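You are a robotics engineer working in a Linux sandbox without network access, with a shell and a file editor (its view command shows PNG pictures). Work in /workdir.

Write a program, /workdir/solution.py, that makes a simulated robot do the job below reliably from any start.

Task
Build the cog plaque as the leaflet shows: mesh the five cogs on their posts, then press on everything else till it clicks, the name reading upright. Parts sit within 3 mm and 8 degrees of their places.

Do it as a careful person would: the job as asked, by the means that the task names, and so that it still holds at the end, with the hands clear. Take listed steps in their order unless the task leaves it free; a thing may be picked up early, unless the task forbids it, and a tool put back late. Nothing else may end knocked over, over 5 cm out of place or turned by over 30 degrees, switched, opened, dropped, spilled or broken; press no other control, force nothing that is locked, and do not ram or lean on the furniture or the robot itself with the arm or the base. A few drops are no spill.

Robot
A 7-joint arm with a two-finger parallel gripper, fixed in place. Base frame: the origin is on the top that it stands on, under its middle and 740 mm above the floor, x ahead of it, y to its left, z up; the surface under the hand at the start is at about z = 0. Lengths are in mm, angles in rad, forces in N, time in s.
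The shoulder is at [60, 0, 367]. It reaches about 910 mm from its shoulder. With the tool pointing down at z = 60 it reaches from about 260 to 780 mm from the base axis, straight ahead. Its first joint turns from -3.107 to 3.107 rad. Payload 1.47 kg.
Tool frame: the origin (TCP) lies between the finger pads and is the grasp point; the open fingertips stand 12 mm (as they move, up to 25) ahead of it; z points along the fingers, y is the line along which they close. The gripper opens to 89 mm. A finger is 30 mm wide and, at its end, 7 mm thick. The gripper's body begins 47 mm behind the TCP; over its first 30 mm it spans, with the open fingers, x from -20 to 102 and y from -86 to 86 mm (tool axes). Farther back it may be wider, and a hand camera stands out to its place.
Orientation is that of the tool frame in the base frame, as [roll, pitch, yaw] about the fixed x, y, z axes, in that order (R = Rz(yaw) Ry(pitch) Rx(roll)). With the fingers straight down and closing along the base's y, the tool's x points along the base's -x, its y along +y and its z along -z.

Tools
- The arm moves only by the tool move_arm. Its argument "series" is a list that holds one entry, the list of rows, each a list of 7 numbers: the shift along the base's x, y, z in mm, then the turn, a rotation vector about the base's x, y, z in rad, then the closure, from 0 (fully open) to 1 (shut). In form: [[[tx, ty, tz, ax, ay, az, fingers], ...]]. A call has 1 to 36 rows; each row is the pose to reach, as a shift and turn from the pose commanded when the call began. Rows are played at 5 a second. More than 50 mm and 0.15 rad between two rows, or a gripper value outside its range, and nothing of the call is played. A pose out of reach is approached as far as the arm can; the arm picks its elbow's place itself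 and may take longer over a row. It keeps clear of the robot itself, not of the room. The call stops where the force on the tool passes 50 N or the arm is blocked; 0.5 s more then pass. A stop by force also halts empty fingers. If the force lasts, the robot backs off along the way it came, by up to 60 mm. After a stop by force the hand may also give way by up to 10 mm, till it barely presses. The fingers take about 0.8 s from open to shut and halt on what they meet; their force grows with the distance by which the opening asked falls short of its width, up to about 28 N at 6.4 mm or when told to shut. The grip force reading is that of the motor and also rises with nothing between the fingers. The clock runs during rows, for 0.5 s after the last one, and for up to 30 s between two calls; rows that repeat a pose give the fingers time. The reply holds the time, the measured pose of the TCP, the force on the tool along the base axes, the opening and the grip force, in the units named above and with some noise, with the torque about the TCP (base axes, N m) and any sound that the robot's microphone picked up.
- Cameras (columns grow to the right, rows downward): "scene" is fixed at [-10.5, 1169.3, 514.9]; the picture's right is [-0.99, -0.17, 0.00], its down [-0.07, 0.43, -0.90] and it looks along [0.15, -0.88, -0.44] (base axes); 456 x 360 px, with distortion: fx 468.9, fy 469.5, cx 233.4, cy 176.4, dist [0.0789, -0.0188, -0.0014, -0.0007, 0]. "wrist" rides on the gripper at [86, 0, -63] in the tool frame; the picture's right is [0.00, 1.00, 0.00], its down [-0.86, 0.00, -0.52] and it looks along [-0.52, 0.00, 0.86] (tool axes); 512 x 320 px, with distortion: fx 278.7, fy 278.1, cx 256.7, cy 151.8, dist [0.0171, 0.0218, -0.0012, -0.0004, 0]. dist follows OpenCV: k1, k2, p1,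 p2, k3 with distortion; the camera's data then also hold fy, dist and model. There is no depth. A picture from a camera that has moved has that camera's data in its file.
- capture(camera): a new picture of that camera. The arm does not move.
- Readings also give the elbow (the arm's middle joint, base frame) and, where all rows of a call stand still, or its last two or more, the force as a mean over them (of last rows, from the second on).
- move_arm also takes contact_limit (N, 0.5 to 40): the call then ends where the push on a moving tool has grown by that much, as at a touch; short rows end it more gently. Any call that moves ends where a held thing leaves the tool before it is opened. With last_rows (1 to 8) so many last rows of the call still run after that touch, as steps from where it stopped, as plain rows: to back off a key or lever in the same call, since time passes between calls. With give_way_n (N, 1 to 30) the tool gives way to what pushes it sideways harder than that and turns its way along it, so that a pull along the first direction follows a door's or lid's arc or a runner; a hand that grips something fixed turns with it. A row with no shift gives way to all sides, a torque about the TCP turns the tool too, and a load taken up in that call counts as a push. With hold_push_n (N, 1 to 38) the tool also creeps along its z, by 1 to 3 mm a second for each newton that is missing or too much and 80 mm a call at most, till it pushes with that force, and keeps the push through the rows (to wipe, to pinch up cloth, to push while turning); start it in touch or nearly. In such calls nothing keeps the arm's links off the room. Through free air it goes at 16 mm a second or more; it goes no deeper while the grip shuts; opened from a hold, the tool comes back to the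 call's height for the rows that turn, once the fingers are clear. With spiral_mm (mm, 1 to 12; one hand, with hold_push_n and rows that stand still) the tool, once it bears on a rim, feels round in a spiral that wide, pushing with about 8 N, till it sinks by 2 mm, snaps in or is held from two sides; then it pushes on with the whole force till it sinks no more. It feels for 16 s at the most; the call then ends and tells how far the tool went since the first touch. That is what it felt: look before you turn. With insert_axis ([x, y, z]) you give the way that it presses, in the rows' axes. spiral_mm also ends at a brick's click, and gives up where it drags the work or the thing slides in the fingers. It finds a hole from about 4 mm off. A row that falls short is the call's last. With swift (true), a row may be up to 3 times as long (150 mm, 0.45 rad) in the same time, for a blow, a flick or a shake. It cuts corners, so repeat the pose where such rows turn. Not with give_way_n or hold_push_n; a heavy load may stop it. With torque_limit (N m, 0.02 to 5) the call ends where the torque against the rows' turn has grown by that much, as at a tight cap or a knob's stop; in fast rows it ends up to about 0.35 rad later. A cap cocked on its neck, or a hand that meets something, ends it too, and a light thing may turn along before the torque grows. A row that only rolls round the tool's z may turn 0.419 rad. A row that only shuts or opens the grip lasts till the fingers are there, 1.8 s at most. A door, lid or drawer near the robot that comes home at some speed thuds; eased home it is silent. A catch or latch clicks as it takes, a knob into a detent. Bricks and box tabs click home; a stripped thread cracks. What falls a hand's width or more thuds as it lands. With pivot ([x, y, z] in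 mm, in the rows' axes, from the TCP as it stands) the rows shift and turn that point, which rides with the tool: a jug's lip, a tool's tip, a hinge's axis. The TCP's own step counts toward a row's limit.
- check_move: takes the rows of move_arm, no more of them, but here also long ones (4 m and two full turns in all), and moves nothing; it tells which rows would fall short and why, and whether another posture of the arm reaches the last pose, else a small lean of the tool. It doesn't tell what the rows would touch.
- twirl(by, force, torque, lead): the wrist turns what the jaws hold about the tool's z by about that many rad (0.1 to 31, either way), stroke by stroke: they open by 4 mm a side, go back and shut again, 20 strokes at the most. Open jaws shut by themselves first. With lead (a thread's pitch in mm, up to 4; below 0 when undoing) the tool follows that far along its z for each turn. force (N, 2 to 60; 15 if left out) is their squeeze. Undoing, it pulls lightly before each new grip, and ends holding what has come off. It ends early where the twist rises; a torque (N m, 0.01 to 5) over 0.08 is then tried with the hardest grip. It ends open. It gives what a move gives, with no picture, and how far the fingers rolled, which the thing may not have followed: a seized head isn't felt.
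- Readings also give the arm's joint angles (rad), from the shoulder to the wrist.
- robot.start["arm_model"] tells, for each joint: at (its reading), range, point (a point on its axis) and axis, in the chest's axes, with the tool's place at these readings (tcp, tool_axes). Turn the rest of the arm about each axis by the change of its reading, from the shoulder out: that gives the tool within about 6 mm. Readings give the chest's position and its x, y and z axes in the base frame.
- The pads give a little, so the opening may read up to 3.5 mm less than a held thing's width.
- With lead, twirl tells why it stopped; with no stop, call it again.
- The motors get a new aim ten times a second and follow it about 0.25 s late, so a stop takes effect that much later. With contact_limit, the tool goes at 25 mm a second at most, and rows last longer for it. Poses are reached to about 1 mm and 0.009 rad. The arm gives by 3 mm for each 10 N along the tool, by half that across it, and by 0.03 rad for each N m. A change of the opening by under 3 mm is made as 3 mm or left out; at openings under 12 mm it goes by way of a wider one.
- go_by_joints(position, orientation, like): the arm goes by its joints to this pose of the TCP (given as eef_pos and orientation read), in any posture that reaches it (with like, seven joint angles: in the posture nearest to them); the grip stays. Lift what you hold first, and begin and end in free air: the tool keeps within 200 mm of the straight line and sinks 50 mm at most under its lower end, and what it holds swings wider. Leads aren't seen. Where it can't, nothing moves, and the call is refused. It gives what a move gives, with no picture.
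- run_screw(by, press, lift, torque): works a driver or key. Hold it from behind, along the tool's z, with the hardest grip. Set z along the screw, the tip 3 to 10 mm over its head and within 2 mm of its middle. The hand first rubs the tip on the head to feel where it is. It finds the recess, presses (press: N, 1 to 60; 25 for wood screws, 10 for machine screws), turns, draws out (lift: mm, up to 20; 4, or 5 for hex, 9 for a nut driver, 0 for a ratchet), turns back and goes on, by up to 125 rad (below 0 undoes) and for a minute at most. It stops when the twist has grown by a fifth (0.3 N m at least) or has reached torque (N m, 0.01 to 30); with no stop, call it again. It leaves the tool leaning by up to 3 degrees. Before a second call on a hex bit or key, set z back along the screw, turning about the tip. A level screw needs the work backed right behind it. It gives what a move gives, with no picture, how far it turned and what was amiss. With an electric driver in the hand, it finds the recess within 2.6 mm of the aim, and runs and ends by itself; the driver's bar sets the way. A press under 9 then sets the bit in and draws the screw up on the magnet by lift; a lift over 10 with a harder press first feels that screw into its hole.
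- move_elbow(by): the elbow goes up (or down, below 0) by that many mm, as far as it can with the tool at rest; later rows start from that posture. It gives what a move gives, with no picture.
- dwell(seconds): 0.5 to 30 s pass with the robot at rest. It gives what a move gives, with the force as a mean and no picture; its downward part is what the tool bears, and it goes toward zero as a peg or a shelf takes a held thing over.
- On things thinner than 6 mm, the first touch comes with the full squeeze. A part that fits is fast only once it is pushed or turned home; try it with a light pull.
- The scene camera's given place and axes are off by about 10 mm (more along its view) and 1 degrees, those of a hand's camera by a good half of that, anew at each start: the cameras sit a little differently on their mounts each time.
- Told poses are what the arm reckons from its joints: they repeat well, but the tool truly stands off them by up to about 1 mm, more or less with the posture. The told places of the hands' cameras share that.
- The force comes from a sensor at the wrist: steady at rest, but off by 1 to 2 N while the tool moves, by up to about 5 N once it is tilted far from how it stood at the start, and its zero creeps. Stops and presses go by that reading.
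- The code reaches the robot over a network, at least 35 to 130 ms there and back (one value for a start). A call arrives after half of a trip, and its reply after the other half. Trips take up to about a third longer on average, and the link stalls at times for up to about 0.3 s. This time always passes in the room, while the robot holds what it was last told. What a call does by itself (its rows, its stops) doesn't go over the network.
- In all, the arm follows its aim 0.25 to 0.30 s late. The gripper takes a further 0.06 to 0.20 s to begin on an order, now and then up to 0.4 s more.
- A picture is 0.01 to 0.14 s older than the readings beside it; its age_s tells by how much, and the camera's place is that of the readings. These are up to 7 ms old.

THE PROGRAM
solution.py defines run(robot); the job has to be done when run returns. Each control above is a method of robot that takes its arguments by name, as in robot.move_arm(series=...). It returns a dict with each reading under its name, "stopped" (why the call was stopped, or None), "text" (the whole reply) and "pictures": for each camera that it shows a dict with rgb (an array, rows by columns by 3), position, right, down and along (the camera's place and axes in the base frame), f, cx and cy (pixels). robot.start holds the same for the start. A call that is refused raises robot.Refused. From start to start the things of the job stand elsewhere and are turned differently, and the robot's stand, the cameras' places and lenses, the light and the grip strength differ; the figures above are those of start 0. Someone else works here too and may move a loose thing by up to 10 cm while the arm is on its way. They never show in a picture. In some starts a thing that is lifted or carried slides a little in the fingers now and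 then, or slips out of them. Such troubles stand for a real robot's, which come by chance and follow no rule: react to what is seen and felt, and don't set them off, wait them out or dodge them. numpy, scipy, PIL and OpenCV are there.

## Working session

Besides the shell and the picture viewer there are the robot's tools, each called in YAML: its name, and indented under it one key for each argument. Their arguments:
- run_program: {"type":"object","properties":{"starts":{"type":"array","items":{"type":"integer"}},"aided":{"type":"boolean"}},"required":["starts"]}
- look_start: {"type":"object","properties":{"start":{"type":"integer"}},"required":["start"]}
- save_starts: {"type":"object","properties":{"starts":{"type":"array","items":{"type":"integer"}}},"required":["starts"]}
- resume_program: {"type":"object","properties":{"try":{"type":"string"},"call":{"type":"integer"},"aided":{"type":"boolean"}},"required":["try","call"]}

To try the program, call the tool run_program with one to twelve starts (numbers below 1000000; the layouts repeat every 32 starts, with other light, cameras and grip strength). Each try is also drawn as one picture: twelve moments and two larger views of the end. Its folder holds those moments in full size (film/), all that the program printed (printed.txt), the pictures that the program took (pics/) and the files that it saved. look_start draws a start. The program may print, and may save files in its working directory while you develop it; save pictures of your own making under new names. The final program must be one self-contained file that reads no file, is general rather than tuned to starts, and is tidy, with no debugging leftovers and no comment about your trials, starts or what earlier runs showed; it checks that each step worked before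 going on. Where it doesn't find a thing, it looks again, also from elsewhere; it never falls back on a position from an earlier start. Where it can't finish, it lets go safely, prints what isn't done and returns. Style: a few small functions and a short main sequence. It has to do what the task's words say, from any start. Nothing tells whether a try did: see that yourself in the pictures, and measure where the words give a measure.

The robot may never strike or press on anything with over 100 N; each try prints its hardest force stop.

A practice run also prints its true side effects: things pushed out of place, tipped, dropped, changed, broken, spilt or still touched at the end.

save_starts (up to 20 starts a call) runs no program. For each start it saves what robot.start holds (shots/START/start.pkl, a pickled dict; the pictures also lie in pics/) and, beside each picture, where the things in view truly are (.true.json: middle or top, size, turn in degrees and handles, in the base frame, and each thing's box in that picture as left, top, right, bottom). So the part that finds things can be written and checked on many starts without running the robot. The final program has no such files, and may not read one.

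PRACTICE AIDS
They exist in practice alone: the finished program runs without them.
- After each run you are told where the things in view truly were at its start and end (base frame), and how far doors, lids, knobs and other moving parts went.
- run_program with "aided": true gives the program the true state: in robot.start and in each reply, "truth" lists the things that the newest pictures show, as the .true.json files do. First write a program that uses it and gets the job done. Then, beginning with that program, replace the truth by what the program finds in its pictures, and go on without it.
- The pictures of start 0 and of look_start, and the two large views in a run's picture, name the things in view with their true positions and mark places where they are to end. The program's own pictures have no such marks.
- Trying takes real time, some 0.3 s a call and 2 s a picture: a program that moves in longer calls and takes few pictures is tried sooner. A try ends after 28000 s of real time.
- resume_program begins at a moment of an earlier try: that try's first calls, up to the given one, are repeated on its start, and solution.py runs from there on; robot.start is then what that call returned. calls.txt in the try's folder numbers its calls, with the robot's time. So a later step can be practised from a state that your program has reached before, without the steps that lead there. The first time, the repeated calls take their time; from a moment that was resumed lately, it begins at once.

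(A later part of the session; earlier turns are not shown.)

```bash
cd /workdir; ls; ls src dev runs; wc -l src/*; cat src/10_base.py src/20_camera.py src/30_plaque.py
```

```text
dev
pics
runs
shots
solution.py
src
start0
t1.py
t2.py
t3.py
dev:
a1.py
a2.py
a3.py
a4.py
a5.py
a6.py
a7.py
a8.py
cal0.pkl
cam0.py
devtail.py
e1.py
e2.py
e3.py
e4.py
e5.py
explib.py
load.py
mk.sh
mont.py
plq.npy
truth.py

runs:
002_start1
004_start0
005_start0
006_start2
007_start0
008_start0
009_start13
009_start19

src:
10_base.py
20_camera.py
30_plaque.py
40_room.py
45_parts.py
50_arm.py
60_cell.py
70_find.py
   68 src/10_base.py
   65 src/20_camera.py
  123 src/30_plaque.py
   82 src/40_room.py
    5 src/45_parts.py
  147 src/50_arm.py
  148 src/60_cell.py
   36 src/70_find.py
  674 total
"""Build the cog plaque: five meshed cogs, crank knob, rose caps, pearl pins, dial and name plate.

Lengths are in mm. A pose is a 4x4 matrix. The plaque's frame has its origin in the middle of its
face, x to the reader's right and y towards the leaflet. A part's frame has its origin in the middle
of its foot and z along its axis.
"""
import cv2
import numpy as np
from scipy import ndimage
from scipy.optimize import least_squares
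from scipy.spatial.transform import Rotation

X, Y, Z = np.eye(3)
rad = np.radians


class Trouble(Exception):
    """A step did not work out."""


# ---------------------------------------------------------------- poses

def pose(at=(0, 0, 0), turn=(0, 0, 0)):
    """The pose with this origin and this rotation vector."""
    T = np.eye(4)
    T[:3, :3] = cv2.Rodrigues(np.array(turn, float))[0]
    T[:3, 3] = at
    return T


def inv(T):
    return np.linalg.inv(T)


def apply(T, points):
    return np.asarray(points, float) @ T[:3, :3].T + T[:3, 3]


def turn_of(T):
    return Rotation.from_matrix(T[..., :3, :3]).as_rotvec()


def yaw_of(T):
    return np.arctan2(T[1, 0], T[0, 0])


def shifted(T, by):
    """The pose moved along the base's axes."""
    return pose(by) @ T


def heading(angle):
    angle = np.asarray(angle, float)
    return np.stack([np.cos(angle), np.sin(angle), 0 * angle], -1)


def unit(v):
    return v / np.maximum(np.linalg.norm(v, axis=-1, keepdims=True), 1e-9)


def wrap(angle, period=2 * np.pi):
    return (angle + period / 2) % period - period / 2


def hand_pose(at, yaw, tilt=0.0):
    """Fingers down, the camera's side facing yaw; a tilt above 0 raises the camera's side."""
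    return pose(at, Z * yaw) @ np.diag([1.0, -1, -1, 1]) @ pose(turn=Y * tilt)


# ---------------------------------------------------------------- pictures

class Shot:
    """One picture and the camera that took it. mount is the correction of the camera's told pose."""

    def __init__(self, picture, mount=np.eye(4)):
        self.rgb = np.asarray(picture["rgb"]).astype(np.float32)
        axes = np.array([picture["right"], picture["down"], picture["along"]], float).T
        self.told = pose(picture["position"], Rotation.from_matrix(axes).as_rotvec())
        self.focal = np.array([picture["f"], picture.get("fy", picture["f"])])
        self.middle = np.array([picture["cx"], picture["cy"]])
        self.dist = np.array(picture.get("dist", np.zeros(5)), float)
        self.size = np.array(self.rgb.shape[1::-1])
        self.hidden = np.zeros(self.rgb.shape[:2], np.uint8)
        self.remount(mount)

    def remount(self, mount):
        self.pose = self.told @ mount
        self.eye = self.pose[:3, 3]

    def project(self, points):
        c = (np.asarray(points, float) - self.eye) @ self.pose[:3, :3]
        depth = np.maximum(c[..., 2], 1.0)
        x, y = np.clip(c[..., 0] / depth, -2, 2), np.clip(c[..., 1] / depth, -2, 2)
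        k1, k2, p1, p2, k3 = self.dist
        r = x * x + y * y
        bounded = np.minimum(r, 1.5)
        gain = 1 + bounded * (k1 + bounded * (k2 + bounded * k3))
        return np.stack([x * gain + 2 * p1 * x * y + p2 * (r + 2 * x * x),
                         y * gain + 2 * p2 * x * y + p1 * (r + 2 * y * y)], -1) * self.focal + self.middle

    def sees(self, pixels, border=2):
        inside = ((pixels >= border) & (pixels <= self.size - 1 - border)).all(-1)
        at = np.clip(np.round(pixels), 0, self.size - 1).astype(int)
        return inside & (self.hidden[at[..., 1], at[..., 0]] == 0)

    def flatten(self, plane, half, step):
        """The picture as a map of a pose's xy plane (rows along y), and where that map is valid."""
        xs, ys = (np.arange(-round(h / step), round(h / step) + 1) * step for h in half)
        pixels = self.project(apply(plane, np.stack(np.broadcast_arrays(xs, ys[:, None], 0.0), -1)))
        return sample(self.rgb, pixels), self.sees(pixels)

    def grain(self, point):
        """The size of a pixel at this point."""
        return np.linalg.norm(point - self.eye) / self.focal[0]


def sample(image, pixels):
    return cv2.remap(image, pixels.astype(np.float32), None, cv2.INTER_LINEAR, borderMode=cv2.BORDER_REPLICATE)


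def blur(image, sigma):
    return cv2.GaussianBlur(image, (0, 0), sigma)


def peak(score):
    """The highest value of a map and its column and row, to a fraction of a cell."""
    _, best, _, (u, v) = cv2.minMaxLoc(score)
    at = np.array([u, v], float)
    if 0 < u < score.shape[1] - 1 and 0 < v < score.shape[0] - 1:
        for k, (low, high) in enumerate([score[v, [u - 1, u + 1]], score[[v - 1, v + 1], u]]):
            at[k] += 0.5 * (high - low) / max(2 * best - low - high, 1e-9)
    return best, at


# ---------------------------------------------------------------- the plaque

PLAQUE_HALF = (130, 85)
PLAQUE_TOP = 18.0
HOLES = [(-116, -70), (-116, 70), (116, 70), (116, -70)]
DIAL_AT, NAME_AT = (64.2, -52), (-14, -56)
MARKS = ([(x, y, 9) for x, y in HOLES] + [(x, y, 11) for x in (-97, 97) for y in (-72, 72)]
         + [(x, 66, 14) for x in (-66, -30, 6, 42, 72)] + [(*DIAL_AT, 22)]
         + [(x, y, 8) for x in (-41, 13) for y in (-45, -69)])


def draw_plaque(step=0.125, half=(160, 115)):
    """The red channel of the bare plaque on its mat, seen from above."""
    x = np.arange(-half[0], half[0] + step / 2, step, dtype=np.float32)[None, :]
    y = np.arange(-half[1], half[1] + step / 2, step, dtype=np.float32)[:, None]
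    face = np.where((abs(x) < PLAQUE_HALF[0]) & (abs(y) < PLAQUE_HALF[1]), 72, 100).astype(np.float32)
    face[(abs(x) < 102.5) & (abs(y) < 78.5)] = 220
    frame = np.maximum(abs(x) - 100.05, abs(y) - 76.05)
    face[(abs(wrap(x, 12)) / 5.6 + abs(wrap(y - 55, 16)) / 8 < 1) & (y > 47) & (frame < 0)] = 150
    face[abs(frame) < 0.75] = 120
    u, v = abs(x - NAME_AT[0]) - 27, abs(y - NAME_AT[1]) - 11
    face[abs(np.hypot(np.maximum(u, 0), np.maximum(v, 0)) - 2.9) < 0.3] = 130
    face[abs(np.hypot(x - DIAL_AT[0], y - DIAL_AT[1]) - 18.8) < 0.3] = 130
    face[np.hypot(abs(x) - HOLES[2][0], abs(y) - HOLES[2][1]) < 2.75] = 15
    return blur(face, 1.5)[::4, ::4]


FACE, FACE_STEP = draw_plaque(), 0.5


def detail(red, sigma):
    """An image without its slow changes of light."""
    level = np.log(red + 25)
    return blur(level, sigma / 4) - blur(level, sigma)


def find_plaque(shot, around, half, step):
    """The pose at which the plaque fits a picture best, and how well, from -1 to 1."""
    plane = pose([around[0], around[1], PLAQUE_TOP])
    rgb, valid = shot.flatten(plane, (half, half), step)
    level = np.log(rgb[..., 0] + 25)
    seen = np.where(valid, level, np.median(level)) + np.random.default_rng(0).normal(0, 0.05, level.shape)
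    model = blur(np.log(FACE + 25), 0.6 * step / FACE_STEP)
    n = round(170 / step)
    cells = np.stack(np.broadcast_arrays(np.arange(-n, n + 1), np.arange(-n, n + 1)[:, None], 0), -1)
    best = (-1, None)
    for yaw in rad(np.arange(0, 360, 3)):
        local = apply(pose(turn=-Z * yaw), cells * step)[..., :2]
        pattern = sample(model, local / FACE_STEP + np.array(FACE.shape[::-1]) // 2)
        inside = (abs(local) < np.add(PLAQUE_HALF, 12)).all(-1)
        pattern = (pattern - pattern[inside].mean()) * inside
        window = inside.astype(np.float32)
        match, total, power = (cv2.matchTemplate(image.astype(np.float32), kernel, cv2.TM_CCORR)
                               for image, kernel in ((seen, pattern), (seen - 5, window), ((seen - 5) ** 2, window)))
        spread = np.sqrt(np.maximum(power - total ** 2 / window.sum(), 1) * (pattern ** 2).sum())
        score, at = peak((match / spread).astype(np.float32))
        if score > best[0]:
            best = (score, plane @ pose([*((at + n - round(half / step)) * step), 0], Z * yaw))
    return best[1], best[0]


def find_marks(shot, plaque, reach):
    """The printed marks and holes that a picture shows: their places on the plaque and their pixels."""
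    middle = np.array(FACE.shape[::-1]) // 2
    rgb, valid = shot.flatten(plaque, middle * FACE_STEP, FACE_STEP)
    seen = detail(rgb[..., 0], 5)
    places, pixels = [], []
    for x, y, half in MARKS:
        u, v = middle + np.round(np.array([x, y]) / FACE_STEP).astype(int)
        n, m = round(half / FACE_STEP), round((half + reach) / FACE_STEP)
        if not valid[v - n - 4:v + n + 5, u - n - 4:u + n + 5].all():
            continue
        place = np.array([*((np.array([u, v]) - middle) * FACE_STEP), 0])
        soft = 0.7 * shot.grain(apply(plaque, place)) / FACE_STEP
        pattern = detail(blur(FACE[v - n - 16:v + n + 17, u - n - 16:u + n + 17], soft), 5)[16:-16, 16:-16]
        score, at = peak(cv2.matchTemplate(seen[v - m:v + m + 1, u - m:u + m + 1], pattern, cv2.TM_CCOEFF_NORMED))
        if score > 0.68 and abs(at - (m - n)).max() < m - n:
            places.append(place)
            pixels.append(shot.project(apply(plaque, place + [*((at - (m - n)) * FACE_STEP), 0])))
    return np.reshape(places, (-1, 3)), np.reshape(pixels, (-1, 2))


def fit_plaque(shot, plaque, reaches=(4, 2)):
    """The plaque's pose as this picture shows it, or None if too few of its marks agree."""
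    for reach in reaches:
        places, pixels = find_marks(shot, plaque, reach)
        if len(places) < 3:
            return None

        def moved(v):
            return plaque @ pose(v[:3], Z * v[3] / 100)

        fit = least_squares(lambda v: np.r_[(shot.project(apply(moved(v), places)) - pixels).ravel(), v[2:] * 0.15],
                            np.zeros(4), loss="cauchy", f_scale=0.5)
        plaque = moved(fit.x)
    agreeing = np.linalg.norm(fit.fun[:-2].reshape(-1, 2), axis=1) < 1.2
    return plaque if agreeing.sum() >= max(3, 0.6 * len(agreeing)) else None


def calibrate(shots, plaque):
    """The hand camera's mount and the plaque's pose, from pictures of the plaque taken from several sides."""
    marks = []
    for shot in shots:
        rough, _ = find_plaque(shot, plaque[:2, 3], 190, 1.5)
        near = fit_plaque(shot, rough, (5, 4))
        marks.append(find_marks(shot, rough if near is None else near, 4))
    if sum(len(places) >= 6 for places, _ in marks) < 3:
        raise Trouble("the plaque's print is not seen well enough")

    def unpack(v):
        return pose(v[:3], v[3:6] / 100), plaque @ pose(v[6:9], Z * v[9] / 100)

    def misfit(v):
        mount, where = unpack(v)
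        for shot in shots:
            shot.remount(mount)
        errors = [(shot.project(apply(where, places)) - pixels).ravel() for shot, (places, pixels) in zip(shots, marks)]
        return np.concatenate(errors + [v[:3] * 0.05])

    first = least_squares(misfit, np.zeros(10), loss="soft_l1")
    return unpack(least_squares(misfit, first.x, loss="cauchy", f_scale=0.7).x)
```

```bash
cd /workdir; cat src/40_room.py src/45_parts.py src/50_arm.py
```

```text
# ---------------------------------------------------------------- obstacles

class Block:
    """A box from z = low to high in a pose; with a radius its upright edges are rounded, up to a cylinder."""

    def __init__(self, T, half, low, high, radius=0.0, margin=0.0):
        self.pose = T @ pose(Z * (low + high) / 2)
        self.half, self.radius, self.margin = np.array([*half, (high - low) / 2]), radius, margin

    def distance(self, points):
        q = abs((points - self.pose[:3, 3]) @ self.pose[:3, :3]) - self.half
        flat = np.hypot(np.maximum(q[..., 0], 0), np.maximum(q[..., 1], 0)) + np.minimum(q[..., :2].max(-1), 0) - self.radius
        return np.hypot(np.maximum(flat, 0), np.maximum(q[..., 2], 0)) + np.minimum(np.maximum(flat, q[..., 2]), 0)

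    def skin(self, grow=0.0):
        """Points that span the block."""
        steps = [np.linspace(-h, h, int(h / 15) + 2) for h in self.half + [0, 0, grow]]
        corners = np.stack(np.meshgrid(*steps), -1).reshape(-1, 1, 3)
        return apply(self.pose, (corners + (self.radius + grow) * heading(np.arange(16) * np.pi / 8)).reshape(-1, 3))


def rod(T, radius, low, high, margin=0.0):
    return Block(T, (0, 0), low, high, radius, margin)


def clearance(balls, blocks):
    """The least room, up to 30 mm, that each set of balls (x, y, z, radius) leaves to the blocks."""
    room = np.full(balls.shape[:-1], 30.0)
    middle = balls[..., :3].mean(tuple(range(balls.ndim - 2)))
    spread = (np.linalg.norm(balls[..., :3] - middle, axis=-1) + balls[..., 3]).reshape(-1, len(middle)).max(0)
    for block in blocks:
        near = np.flatnonzero(block.distance(middle) < spread + block.margin + 30)
        if len(near):
            some = balls[..., near, :]
            room[..., near] = np.minimum(room[..., near], block.distance(some[..., :3]) - some[..., 3] - block.margin)
    return room.min(-1)


def carried(poses, balls):
    """A set of balls at each of several poses."""
    poses = np.asarray(poses)
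    centres = balls[:, :3] @ poses[..., :3, :3].swapaxes(-1, -2) + poses[..., None, :3, 3]
    return np.concatenate([centres, np.broadcast_to(balls[:, 3:], centres.shape[:-1] + (1,))], -1)


def hide(shot, blocks, grow):
    """Mark the pixels that these blocks cover as hidden."""
    for block in blocks:
        points = block.skin(grow)
        points = points[(points - shot.eye) @ shot.pose[:3, 2] > 15]
        if len(points) > 2:
            cv2.fillConvexPoly(shot.hidden, cv2.convexHull(np.round(shot.project(points)).astype(np.int32)), 1)


STAND = [Block(pose([0, 43, 0]), (141, 176), 0, 100, margin=5), rod(pose([60, 0, 0]), 52, 100, 420, 5),
         rod(pose([-90, 180, 0]), 32, 100, 1200, 10)]
MAT_HALF, MAT_TOP = (380, 130), 6.0
RAIL_AT, RAIL_TOP = 345, 18.0
SHEET_HALF, SHEET_LEAN = (210, 149), rad(63)


def sheet_pose(mat, x, y):
    """The middle of the leaflet's sheet, when the middle of its foot stands at this place by the mat."""
    return mat @ pose([x, y, 0], X * SHEET_LEAN) @ pose([0, SHEET_HALF[1], 0])


def find_sheet(shot, mat):
    """The leaflet's pose, from the two dark pictures in its lower row, and how well they fit."""
    x, y = np.arange(-210, 211, 2.0), np.arange(-148, -19, 2.0)[:, None]
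    dark = (abs(x - 134) < 60) & (abs(y + 80) < 40) | (abs(x) < 57) & (abs(y + 76 + x * 0.16) < 33)
    pattern = blur(np.where(dark, 0, 1).astype(np.float32), 2)
    best = (-1, None)
    for foot in range(130, 191, 5):
        rgb, valid = shot.flatten(sheet_pose(mat, 0, foot) @ pose([0, -84, 0]), (340, 64), 2)
        level = np.log(rgb.mean(2) + 25)
        seen = np.where(valid, level, np.median(level)).astype(np.float32)
        score, at = peak(cv2.matchTemplate(seen, pattern, cv2.TM_CCOEFF_NORMED))
        if score > best[0]:
            best = (score, sheet_pose(mat, at[0] * 2 - 130, foot))
    return best[1], best[0]

COG_SEAT, POST_TOP = 6.0, 31.0
PEGS = [DIAL_AT, (-32, -56), (4, -56)]
class K:
    def __init__(s,post): s.post=post
COGS=[K(p) for p in [(-67.5, 8.5), (-24.6, 33), (6.8, 5), (42.3, 31.8), (77.6, 9.3)]]

# ---------------------------------------------------------------- the arm

FULL_GAP = 88.7


def tip_reach(gap):
    """How far the fingertips stand ahead of the TCP."""
    return np.interp(gap, [0, 15, 24, 36, 53, 71, FULL_GAP], [24.8, 25.2, 25.0, 24.4, 22.4, 18.4, 12.2])


def lattice(xs, ys, zs, radius):
    points = np.stack(np.meshgrid(xs, ys, zs), -1).reshape(-1, 3)
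    return np.c_[points, np.full(len(points), radius)]


def hand_balls(gap):
    """The hand as balls (x, y, z, radius) in the tool's frame."""
    tip, side = tip_reach(gap), np.array([-1, 1])
    inner = gap / 2
    return np.vstack([
        lattice(np.linspace(-14, 14, 7), np.outer([inner + 1, inner + 6], side).ravel(), [tip - 1], 1),
        lattice(np.linspace(-11.5, 11.5, 5), side * (inner + 3.5), tip - np.array([6, 12]), 3.5),
        lattice([-9.5, 0, 9.5], side * (inner + 6), tip - np.array([20, 28, 36]), 6.5),
        lattice([-7, 7], side * (inner + 9), [tip - 46], 11),
        lattice([-6, 6], side * (inner + 18), [tip - 60], 15),
        lattice([-6, 6], side * (inner + 27), [tip - 78], 17),
        lattice([-8, 8], [-36, -12, 12, 36], [-61], 16),
        lattice([-10, 10], [-28, 0, 28], [-88, -120], 28),
        lattice([-49], [-18, 0, 18], [-88, -106, -124], 9),
        lattice([48, 64, 78], [0], [0], 9) + np.array([[0, 0, -100, 0], [0, 0, -88, 0], [0, 0, -78, 0]]),
        lattice([90], [-5, 5], [-69], 23),
        lattice([0], [0], [-160, -200, -245], 50)])


def finger_blocks(T, gap):
    tip = tip_reach(gap)
    return [Block(T @ pose(Y * side * (gap + thick) / 2), (wide, thick / 2), tip - back, tip - front)
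            for side in (-1, 1) for wide, thick, front, back in ((15, 7, 0, 18), (15, 13, 15, 42), (15, 28, 38, 80))]


class Chain:
    """The arm's kinematics."""

    def __init__(self, start):
        model, chest = start["arm_model"], np.array(start["chest position"])
        self.rest = np.array(model["at"])
        self.limits = np.array(model["range"]).T + [[0.06], [-0.06]]
        self.points, self.axes = np.array(model["point"]) + chest, unit(np.array(model["axis"]))
        self.tool = pose(model["tcp"] + chest, Rotation.from_matrix(np.transpose(model["tool_axes"])).as_rotvec())
        self.cross = np.cross(np.eye(3), self.axes[:, None])

    def forward(self, joints):
        """For rows of joint angles: the tool's poses, and the joints' points and axes."""
        angles = (np.atleast_2d(joints) - self.rest)[..., None, None]
        turns = np.eye(3) + np.sin(angles) * self.cross + (1 - np.cos(angles)) * (self.cross @ self.cross)
        T = np.tile(np.eye(4), (len(angles), 1, 1))
        points, axes = np.empty((2, len(angles), 7, 3))
        for j in range(7):
            points[:, j] = T[:, :3, :3] @ self.points[j] + T[:, :3, 3]
            axes[:, j] = T[:, :3, :3] @ self.axes[j]
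            T[:, :3, :3] = T[:, :3, :3] @ turns[:, j]
            T[:, :3, 3] = points[:, j] - T[:, :3, :3] @ self.points[j]
        return T @ self.tool, points, axes

    def solve(self, target, seeds=None):
        """The elbow-up postures that reach a pose."""
        if seeds is None:
            out = target[:3, 3] - 200 * target[:3, 2] - self.points[0]
            if np.linalg.norm(out) > 740:
                return np.zeros((0, 7))
            seeds = [[np.arctan2(out[1], out[0]), 0.3, 0, 1.9, twist, bend, 0]
                     for twist, bend in ((0, 1), (1.4, 1), (-1.4, 1), (2.6, 0.7), (-2.6, 0.7), (0, -0.6), (2.6, -0.6), (-2.6, -0.6))]
        joints = np.array(seeds, float).reshape(-1, 7)
        for _ in range(30):
            T, points, axes = self.forward(joints)
            error = np.c_[(target[:3, 3] - T[:, :3, 3]) / 300, turn_of(target @ inv(T))]
            if abs(error).max() < 3e-4:
                break
            J = np.concatenate([np.cross(axes, T[:, None, :3, 3] - points) / 300, axes], 2)
            J[:, 2] = 0
            step = (J @ np.linalg.solve(J.transpose(0, 2, 1) @ J + 5e-4 * np.eye(6), error[..., None]))[..., 0]
            joints += step / np.maximum(1, abs(step[:, :6]).max(1) / 0.5)[:, None]
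            joints[:, :6] = np.clip(joints[:, :6], *self.limits[:, :6])
        joints[:, 6] = wrap(joints[:, 6])
        return joints[(abs(error).max(1) < 2e-3) & (abs(joints[:, 6]) < self.limits[1, 6])]

    def balls(self, joints):
        """For rows of joint angles: the forearm and the wrist as balls."""
        T, points, axes = self.forward(joints)
        wrist, ahead, across = points[:, 5], axes[:, 4], axes[:, 5]
        flange = T[:, :3, 3] - 245 * T[:, :3, 2]
        centres = ([wrist + across * k for k in (-35, 0, 35)] + [(wrist + flange) / 2]
                   + [wrist - ahead * k for k in (70, 140, 210, 280, 340)] + [points[:, 3]])
        radii = [52, 52, 52, 52, 62, 62, 58, 58, 62, 70]
        return np.concatenate([np.stack(centres, 1), np.broadcast_to(np.c_[radii], (len(T), len(radii), 1))], 2)


class Arm:
    """The robot's controls, with the latest readings."""

    def __init__(self, robot):
        self.robot, self.chain = robot, Chain(robot.start)
        self.mount, self.closure, self.clicks = np.eye(4), 0.0, 0
        self.read(robot.start)

    def read(self, reply):
        self.pose = pose(reply["eef_pos"], Rotation.from_euler("xyz", reply["orientation"]).as_rotvec())
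        self.joints = np.array(reply["joint angles"])
        self.gap = reply["finger_gap"]
        self.force = np.array(reply.get("mean force", reply["contact_force"]))
        self.clicks += any(sound in str(reply.get("heard", "")) for sound in ("snap", "click"))
        self.reply = reply
        return reply["stopped"]

    def rows(self, target, step):
        shift, turn = target[:3, 3] - self.pose[:3, 3], turn_of(target @ inv(self.pose))
        count = int(np.clip(np.ceil(max(np.linalg.norm(shift) / step, np.linalg.norm(turn) / 0.13)), 1, 34))
        return [[*map(float, np.r_[shift, turn] * k / count), self.closure] for k in range(1, count + 1)]

    def line(self, target, step=25, rest=0, **options):
        """Go straight to a pose. Returns why the move was stopped, or None."""
        rows = self.rows(target, step)
        return self.read(self.robot.move_arm(series=[rows + rows[-1:] * rest], **options))

    def settle(self, target, **options):
        """Go straight to a pose and take out what is left of the error."""
        for _ in range(3):
            stopped = self.line(target, **options)
            off = inv(target) @ self.pose
            if stopped or (np.linalg.norm(off[:3, 3]) < 0.25 and np.linalg.norm(turn_of(off)) < 0.006):
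                break
        return stopped

    def swing(self, joints, target):
        """Go to a pose by the joints."""
        angles = Rotation.from_matrix(target[:3, :3]).as_euler("xyz")
        return self.read(self.robot.go_by_joints(position=target[:3, 3].tolist(), orientation=angles.tolist(),
                                                 like=joints.tolist()))

    def fingers(self, gap):
        self.closure = float(np.clip(1 - gap / FULL_GAP, 0, 1))
        self.line(self.pose)

    def shot(self, camera="wrist"):
        return Shot(self.robot.capture(camera=camera)["pictures"][camera], self.mount if camera == "wrist" else np.eye(4))
```

```bash
cd /workdir; cat src/60_cell.py src/70_find.py dev/devtail.py dev/e5.py dev/load.py dev/truth.py dev/mk.sh dev/mont.py
```

```text
# ---------------------------------------------------------------- moving about the workplace

CAMERA = pose([86, 0, -63], Y * -0.544) @ pose(turn=Z * np.pi / 2)
YAWS = rad(np.arange(0, 360, 15))


class Cell:
    """The arm and what is known of the things around it."""

    def __init__(self, robot):
        self.arm = Arm(robot)
        self.plaque = self.mat = self.sheet = None
        self.loose, self.fitted = [], {}
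        self.held = None
        self.table, self.white = 0.0, np.ones(3, np.float32)

    def lay_out(self, plaque):
        self.plaque, self.table = plaque, plaque[2, 3] - PLAQUE_TOP
        self.mat = shifted(plaque, -Z * PLAQUE_TOP)

    def screens(self):
        """The tall things that block the view."""
        wide = Block(sheet_pose(self.mat, 0, 150), np.add(SHEET_HALF, (100, 0)), -120, 0, margin=10)
        return STAND + [wide if self.sheet is None else Block(self.sheet, SHEET_HALF, -120, 0, margin=10)]

    def fixtures(self):
        """The table, the mat with its rail, the plaque, the tall things and the bounds of the work space."""
        mat = self.mat
        return self.screens() + [
            Block(mat, (2000, 2000), -100, 0), Block(mat, MAT_HALF, -10, MAT_TOP),
            Block(mat @ pose(X * RAIL_AT), (13, 110), 0, RAIL_TOP, margin=0.7),
            Block(self.plaque, PLAQUE_HALF, -20, 0, margin=0.7),
            Block(mat @ pose(Y * 820), (2000, 500), 0, 2000), Block(mat @ pose(Y * 680), (2000, 500), 480, 2000),
            Block(mat @ pose(X * 1130), (500, 2000), 0, 2000)]

    def assembly(self):
        """The posts and what has been fitted."""
        blocks = [rod(self.plaque @ pose([*kind.post, 0]), radius, 0, high, 0.5)
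                  for kind in COGS for radius, high in ((7, COG_SEAT), (3, POST_TOP))]
        blocks += [rod(self.plaque @ pose([*at, 0]), 2, 0, 7) for at in PEGS]
        return blocks + [block for kind, at in self.fitted.values() for block in kind.blocks(self.plaque @ at, 0.7)]

    def obstacles(self, but=None):
        loose = [block for part in self.loose if part is not but for block in part.kind.blocks(part.pose, 2)]
        return self.fixtures() + self.assembly() + loose

    def load(self, gap=None):
        """The hand and what it holds, as balls."""
        balls = hand_balls(self.arm.gap if gap is None else gap)
        return balls if self.held is None else np.vstack([balls, carried(self.held.pose, self.held.kind.balls())])

    def posture(self, poses, blocks):
        """Joint angles for the first of some nearby poses, from which the arm follows them all with room to spare."""
        chain = self.arm.chain
        options = chain.solve(poses[0])
        for joints in sorted(options, key=self.strain):
            track = [joints]
            for T in poses[1:]:
                track += list(chain.solve(T, track[-1]))
            if len(track) == len(poses) and abs(np.diff(track + track[-1:], axis=0)).max() < 1.0:
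                if clearance(chain.balls(track), blocks).min() > 0 and clearance(chain.balls(track)[:, :4], STAND).min() > 10:
                    return joints
        return None

    def strain(self, joints):
        """How awkward a posture is, and how far off."""
        awkward = 4 * (joints[5] < 0) + 8 * max(0.25 - abs(joints[5]), 0) + max(abs(joints[4]) - 1.5, 0)
        return awkward + 0.3 * abs(joints - self.arm.joints).sum()

    def route(self, goal):
        """Postures that lead to the goal with room all the way."""
        chain, blocks, load = self.arm.chain, self.obstacles(), self.load()

        def room(track):
            return np.minimum(clearance(carried(chain.forward(track)[0], load), blocks), clearance(chain.balls(track), blocks) + 8)

        def free(a, b):
            rooms = room(np.linspace(a, b, int(abs(b - a).max() / 0.06) + 3))
            return rooms.min() > min(14, rooms[0] - 1, rooms[-1] - 1)

        def raised(joints):
            T = chain.forward(joints)[0][0]
            inward = -unit((T[:3, 3] - chain.points[0]) * [1, 1, 0])
            found = [chain.solve(shifted(T, Z * up + inward * back), joints)
                     for up, back in ((50, 0), (60, 50), (120, 0), (120, 80), (120, -80), (200, 0), (200, -100))]
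            return [[]] + [[q[0]] for q in found if len(q) and free(joints, q[0])]

        start = self.arm.joints
        if free(start, goal):
            return [goal]
        ways = sorted(((a, b) for a in raised(start) for b in raised(goal)), key=lambda way: len(way[0] + way[1]))
        over = [[]] + [[q] for up in (200, 260) for yaw in YAWS[::6]
                       for q in chain.solve(hand_pose(apply(self.mat, [0, -40, up]), yaw))[:1]]
        for middle in over:
            for first, last in ways:
                stops = [([start] + first)[-1]] + middle + [(last + [goal])[0]]
                if all(free(a, b) for a, b in zip(stops, stops[1:])):
                    return first + middle + last + [goal]
        raise Trouble("there is no free way")

    def travel(self, target, goal):
        """Bring the hand to a pose, in the given posture."""
        arm, start = self.arm, self.arm.joints
        for stop in self.route(goal):
            count = int(abs(stop - start)[:6].max() / 1.3) + 1
            for joints in np.linspace(start, stop, count + 1)[1:]:
                last = np.allclose(joints, goal)
                try:
                    stopped = arm.swing(joints, target if last else arm.chain.forward(joints)[0][0])
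                except arm.robot.Refused as refusal:
                    raise Trouble(f"the move was refused: {refusal}") from None
                if stopped:
                    raise Trouble(f"the move was stopped: {stopped}")
            start = stop

    def photo(self):
        """A picture from the hand, in balanced colours and with the fingers and the tall things marked as hidden."""
        shot = self.arm.shot()
        shot.rgb *= self.white
        hide(shot, finger_blocks(self.arm.pose, self.arm.gap), 0.6)
        if self.mat is not None:
            hide(shot, self.screens(), 4)
        return shot

    def look(self, point, distance, yaw=None, slant=0.0, aside=0.0):
        """A picture of a point: from about this far, with the camera's side facing about this way, slant off the plumb."""
        yaw = yaw_of(self.arm.pose) if yaw is None else yaw
        wishes = sorted((abs(turn) + 2.5 * abs(lean - slant) + farther / 80, turn, lean, farther)
                        for turn in wrap(YAWS) for lean in slant + rad([0, 16, -14, 32]) for farther in (0, 50, -40)
                        if farther >= 0 or distance > 250)
        blocks, load = self.obstacles(), self.load()
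        for _, turn, lean, farther in wishes:
            T = hand_pose((0, 0, 0), yaw + turn, 0.544 - lean)
            eye = apply(T @ CAMERA, [0, 0, 0])
            T = shifted(T, point - apply(T @ CAMERA, [aside, -0.08 * distance, distance + farther]))
            sight = np.c_[np.linspace(point + Z * 25, eye + T[:3, 3], 12), np.zeros(12)]
            if clearance(carried(T, load), blocks) < 15 or clearance(sight, self.screens()) < -3:
                continue
            joints = self.posture([T], blocks)
            if joints is not None:
                try:
                    self.travel(T, joints)
                except Trouble:
                    continue
                return self.photo()
        raise Trouble("there is no place to look from")


# ---------------------------------------------------------------- finding things

SPOTS = [(-30, -170), (-250, -170), (-330, -30), (-260, 80), (60, 70), (250, 90), (400, 100), (380, -40), (220, -60)]


def get_bearings(cell):
    """Find the plaque, calibrate the hand's camera on it, and find the leaflet."""
    arm = cell.arm
    rough, _ = find_plaque(Shot(arm.robot.start["pictures"]["scene"]), (150, 0), 750, 5)
    if apply(inv(rough), [0, 0, 0])[1] > 0:
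        rough = rough @ pose(turn=Z * np.pi)
    cell.lay_out(rough)
    arm.fingers(14)
    plaque, score = find_plaque(cell.look(apply(rough, [0, -40, 0]), 350, yaw_of(rough) + np.pi / 2), rough[:2, 3], 330, 2.5)
    if score < 0.55:
        raise Trouble("the plaque is not found")
    cell.lay_out(plaque)
    ahead = yaw_of(plaque) + np.pi / 2
    arm.fingers(FULL_GAP)
    shots = [cell.look(plaque[:3, 3], distance, ahead + rad(turn), rad(slant), aside)
             for distance, turn, slant, aside in ((230, 0, 0, 75), (230, 0, 0, -75), (200, 0, 31, 0),
                                                  (220, 90, 25, 0), (220, -90, 25, 0), (210, -170, 31, 0))]
    arm.mount, plaque = calibrate(shots, plaque)
    cell.lay_out(plaque)
    paper = np.vstack([shot.flatten(plaque @ pose([-65, -45, 0]), (18, 20), 2)[0].reshape(-1, 3) for shot in shots])
    tint = np.median(paper / paper[:, 1:2], axis=0)
    cell.white = (np.array([1.03, 1, 0.84]) / tint).astype(np.float32)
    arm.fingers(14)
    shot = cell.look(apply(cell.mat, [0, 165, 30]), 330, ahead, rad(-15))
    shot.hidden[:] = 0
    hide(shot, finger_blocks(arm.pose, arm.gap), 0.6)
    sheet, score = find_sheet(shot, cell.mat)
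    print("sheet", v6(inv(cell.mat) @ sheet @ pose([0,-149,0])), score, tint, v6(arm.mount), v6(plaque))
    cell.sheet = sheet if score > 0.6 else None


# ---- dev only
np.set_printoptions(precision=2, suppress=True, linewidth=200)
def v6(T): return np.r_[T[:3,3],np.degrees(turn_of(T))]
def say(a,tag=''):
    r=a.reply; extra=[l for l in r['text'].split('\n') if not l.startswith(('t:','eef','orient','contact_f','ft_t','finger_','joint','elbow','chest','mean f'))]
    print(tag,'t',r['t'],a.pose[:3,3],'F',a.force,'gap',a.gap,r['finger_force'],extra or '')
def hop(a,T):
    q=a.chain.solve(T)
    if not len(q): raise Trouble('no ik')
    q=q[np.argmin(abs(q-a.joints).sum(1)+3*(q[:,5]<0))]; a.swing(q,T)
def view_pose(at,yaw,tilt,dist):
    H=hand_pose((0,0,0),yaw,tilt); return shifted(H,np.array(at)-apply(H,np.array([86,0,-63])+dist*np.array([-.52,0,.855])))
def keep(a,name,cam='wrist'):
    s=a.shot(cam); cv2.imwrite(name+'.png',s.rgb[:,:,::-1]); 
    import pickle; pickle.dump((s.__dict__,a.pose,a.gap),open(name+'.pk','wb')); return s
import pickle
_photo=Cell.photo
def _logged(self):
    s=_photo(self); _logged.n+=1
    d=dict(s.__dict__); d['rgb']=np.round(s.rgb/self.white).astype(np.uint8); d['white']=self.white
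    d['plaque']=self.plaque; d['mat']=self.mat; d['sheet']=self.sheet
    pickle.dump((d,self.arm.pose,self.arm.gap),open(f'p{_logged.n:03d}.pk','wb')); s.n=_logged.n; return s
_logged.n=0
Cell.photo=_logged
def run(robot):
    cell=Cell(robot); arm=cell.arm
    seen={}
    def note(tr):
        for t in tr:
            if 'plaque' in t['name'] or 'board' in t['name']: print(t) if 'leaflet' in t['name'] else None; continue
            if not any(u['name']==t['name'] and np.linalg.norm(np.subtract(u['centre'],t['centre']))<8 for u in seen.values()): seen[len(seen)]=t
    note(robot.start['truth'])
    get_bearings(cell); print('bearings',arm.reply['t'],_logged.n)
    for x,y in SPOTS:
        try:
            s=cell.look(apply(cell.mat,[x,y,10]),320); print('spot',x,y,s.n,arm.reply['t'],arm.joints); note(robot.dwell(seconds=0.5)['truth'])
        except Trouble as e: print(x,y,e)
    arm.fingers(36)
    log=[]; cnt={}
    for t in sorted(seen.values(),key=lambda t:apply(inv(cell.mat),t['centre'])[0]):
        if t['size'][0]>80 or not any(w in t['name'] for w in ('cog','cap','pin','knob','dial','plate')): print('other',t); continue
        cnt[t['name']]=cnt.get(t['name'],0)+1
        if cnt[t['name']]>2 and t['tilt'] in (0,91): log.append((t,[])); continue
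        c=np.array(t['centre']); ns=[]
        for dist,sl,tu in ((160,0,0),(170,31,0.7)):
            try: ns.append(cell.look(c,dist,yaw_of(arm.pose)+tu*(1 if arm.joints[6]>0 else -1),rad(sl)).n)
            except Trouble as e: print(t,e)
        print(t['name'],ns,arm.reply['t'],arm.joints); log.append((t,ns))
    pickle.dump(log,open('log.pk','wb'))
import glob,pickle,json,time,sys
for _f in sorted(glob.glob('/workdir/src/[0-8]*.py')): exec(compile(open(_f).read(),_f,'exec'))
np.set_printoptions(precision=2, suppress=True, linewidth=170)
def pkl(f,cam='wrist',mount=np.eye(4)): return Shot(pickle.load(open(f,'rb'))['pictures'][cam],mount)
def png(f,mount=np.eye(4)):
    d=json.load(open(f[:-4]+'.json')); d['rgb']=cv2.imread(f)[:,:,::-1]; return Shot(d,mount)
def save(f,im): cv2.imwrite('/workdir/pics/'+f,np.clip(im,0,255).astype(np.uint8)[...,::-1] if im.ndim==3 else np.clip(im,0,255).astype(np.uint8))
def tile(ims,cols):
    h=max(i.shape[0] for i in ims); w=max(i.shape[1] for i in ims)
    ims=[cv2.copyMakeBorder(np.clip(i,0,255).astype(np.uint8),0,h-i.shape[0],0,w-i.shape[1],0) for i in ims]
    while len(ims)%cols: ims.append(np.zeros_like(ims[0]))
    return np.vstack([np.hstack(ims[i:i+cols]) for i in range(0,len(ims),cols)])
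def v6(T): return np.r_[T[:3,3],np.degrees(turn_of(T))]
def tool_of(rep): 
    T=np.eye(4); T[:3,:3]=Rotation.from_euler('xyz',rep['orientation']).as_matrix(); T[:3,3]=rep['eef_pos']; return T
def gridded(im,half,step,every=5,lab=10):
    im=np.ascontiguousarray(np.clip(im[::-1],0,255).astype(np.uint8)); h,w=im.shape[:2]
    for x in range(-int(half[0]//every)*every,int(half[0])+1,every):
        for y in range(-int(half[1]//every)*every,int(half[1])+1,every):
            u,v=int(round(w//2+x/step)),int(round(h//2-y/step)); cv2.circle(im,(u,v),1 if x and y else 2,(0,255,0),-1)
            if x%lab==0 and y==0: cv2.putText(im,str(x),(u-8,10),0,.35,(255,255,0))
            if y%lab==0 and x==0: cv2.putText(im,str(y),(0,v+3),0,.35,(255,255,0))
    return im
def pk(f):
    d,T,g=pickle.load(open(f,'rb')); s=Shot.__new__(Shot); s.__dict__.update(d); s.tool=T; s.gap=g; return s
def pk(f):
    d,T,g=pickle.load(open(f,'rb')); s=Shot.__new__(Shot); s.__dict__.update(d); s.tool=T; s.gap=g
    s.rgb=(s.rgb*d.get('white',1)).astype(np.float32); s.name=f; return s
import json,pickle,numpy as np
def things(s):
    T={}
    for c in('scene','wrist'):
        for t in json.load(open(f'/workdir/shots/{s}/pics/000_{c}.true.json'))['things']:
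            T[(t['name'],tuple(t['centre']))]=t
    return list(T.values())
def plaque(s):
    b=[t for t in things(s) if t['name']=='brass cog'][0]['centre']
    if b[1]>400: return np.array([279,round((b[1]-200-25)/50)*50+25.,-np.pi/2])
    if b[1]<0: return np.array([round((b[0]-200-25)/50)*50+25.,-279,np.pi])
    return np.array([498,103,-0.75*np.pi])
def local(s,p):
    P=plaque(s); c,sn=np.cos(P[2]),np.sin(P[2]); d=np.array(p[:2])-P[:2]; return np.array([c*d[0]+sn*d[1],-sn*d[0]+c*d[1]])
#!/bin/sh
cd /workdir; cat src/[0-8]*.py dev/devtail.py dev/$1 > solution.py
import sys,cv2,numpy as np
# usage: mont.py out cols scale [crop x0,y0,x1,y1|-] files...
out,cols,sc,crop=sys.argv[1],int(sys.argv[2]),float(sys.argv[3]),sys.argv[4]
ims=[]
for f in sys.argv[5:]:
    im=cv2.imread(f)
    if crop!='-':
        x0,y0,x1,y1=map(int,crop.split(',')); im=im[y0:y1,x0:x1]
    im=cv2.resize(im,None,fx=sc,fy=sc,interpolation=cv2.INTER_CUBIC if sc>=1 else cv2.INTER_AREA)
    cv2.putText(im,f.split('/')[-1][:-4][:24],(3,12),0,0.4,(0,255,255),1)
    ims.append(im)
h=max(i.shape[0] for i in ims); w=max(i.shape[1] for i in ims)
ims=[cv2.copyMakeBorder(i,0,h-i.shape[0],0,w-i.shape[1],0) for i in ims]
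while len(ims)%cols: ims.append(np.zeros_like(ims[0]))
cv2.imwrite(out,np.vstack([np.hstack(ims[i:i+cols]) for i in range(0,len(ims),cols)]))
```

```bash
cd /workdir; python dev/mont.py pics/m.png 3 1 - runs/009_start19/pics/*wrist.png 2>&1 | tail -1; ls runs/009_start19/pics | head -20; python dev/mont.py pics/m.png 3 1 - $(ls runs/009_start19/pics/*wrist.png | head -9); head -c 1500 runs/009_start19/printed.txt
```

```text
000_scene.json
000_scene.png
000_wrist.json
000_wrist.png
004_wrist.json
004_wrist.png
008_wrist.json
008_wrist.png
010_wrist.json
010_wrist.png
015_wrist.json
015_wrist.png
018_wrist.json
018_wrist.png
020_wrist.json
020_wrist.png
023_wrist.json
023_wrist.png
031_wrist.json
031_wrist.png
sheet [-72. 185.   0.  63.  -0.   0.] 0.37313809990882874 [0.89 1.   0.96] [-1.28  8.81 -8.65 -0.44  0.77  0.1 ] [279.37 319.34  19.99  -0.    -0.   -90.09]
bearings 56.0 8
spot -30 -170 9 62.4 [ 0.8  -0.36  0.02  3.07 -1.62 -0.37  0.95]
spot -250 -170 10 69.4 [ 1.58  0.19  0.05  2.43  1.13 -0.04 -1.09]
spot -330 -30 11 72.0 [ 1.32  0.44 -0.04  2.04  0.87  0.21 -1.09]
spot -260 80 12 74.4 [ 1.02  0.4   0.01  2.07  0.95  0.33 -1.4 ]
spot 60 70 13 77.5 [ 0.4  -0.23  0.    2.78  1.    0.6  -2.02]
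spot 250 90 14 80.5 [-0.28 -0.17 -0.02  2.69  0.67  0.92 -2.37]
spot 400 100 15 83.1 [-0.38 -0.17 -0.04  2.61  0.32  0.84 -2.22]
spot 380 -40 16 86.0 [-1.13 -0.55 -0.04  2.98  0.46  1.1  -2.5 ]
spot 220 -60 17 97.8 [-0.86 -0.15 -0.04  2.95 -2.52 -0.79  0.4 ]
iron cog [18, 19] 110.9 [ 1.22  1.03  0.02  1.22  0.16  0.68 -0.62]
steel cog [20, 21] 116.1 [ 1.4   1.05 -0.    1.08  0.    1.    0.36]
copper cog [22, 23] 121.8 [ 1.03  1.    0.01  1.25  0.16  0.67 -0.57]
pink rose cap [24, 25] 131.2 [ 1.34  0.64 -0.01  1.84  0.    0.67  0.54]
pink rose cap [26, 27] 139.4 [ 1.42  0.58  0.02  1.96 -0.02  0.6  -0.04]
brass cog [28, 29] 148.0 [ 1.07  0.7  -0.    1.72  0.01  0.72  0.27]
teal cog [30, 31] 156.8 [ 1.2   0.57 -0.    1.95 -0.01  0.62 -0.29]
name plate [32, 33] 167.0 [ 1.37  0.2  -0.02  2.59  0.01  0.34  0.28]
clock dial [34, 35] 177.6 [ 0.53 -0.06  0.12  2.96  0.03  0.23 -0.01]
pearl pin [36, 37] 187.9 [ 0.15 -0.03  0.13  2.91  0.02  0.26  0.08]
pearl pin [38, 39] 195.0 [-0.07 -0.17 -0.01
```

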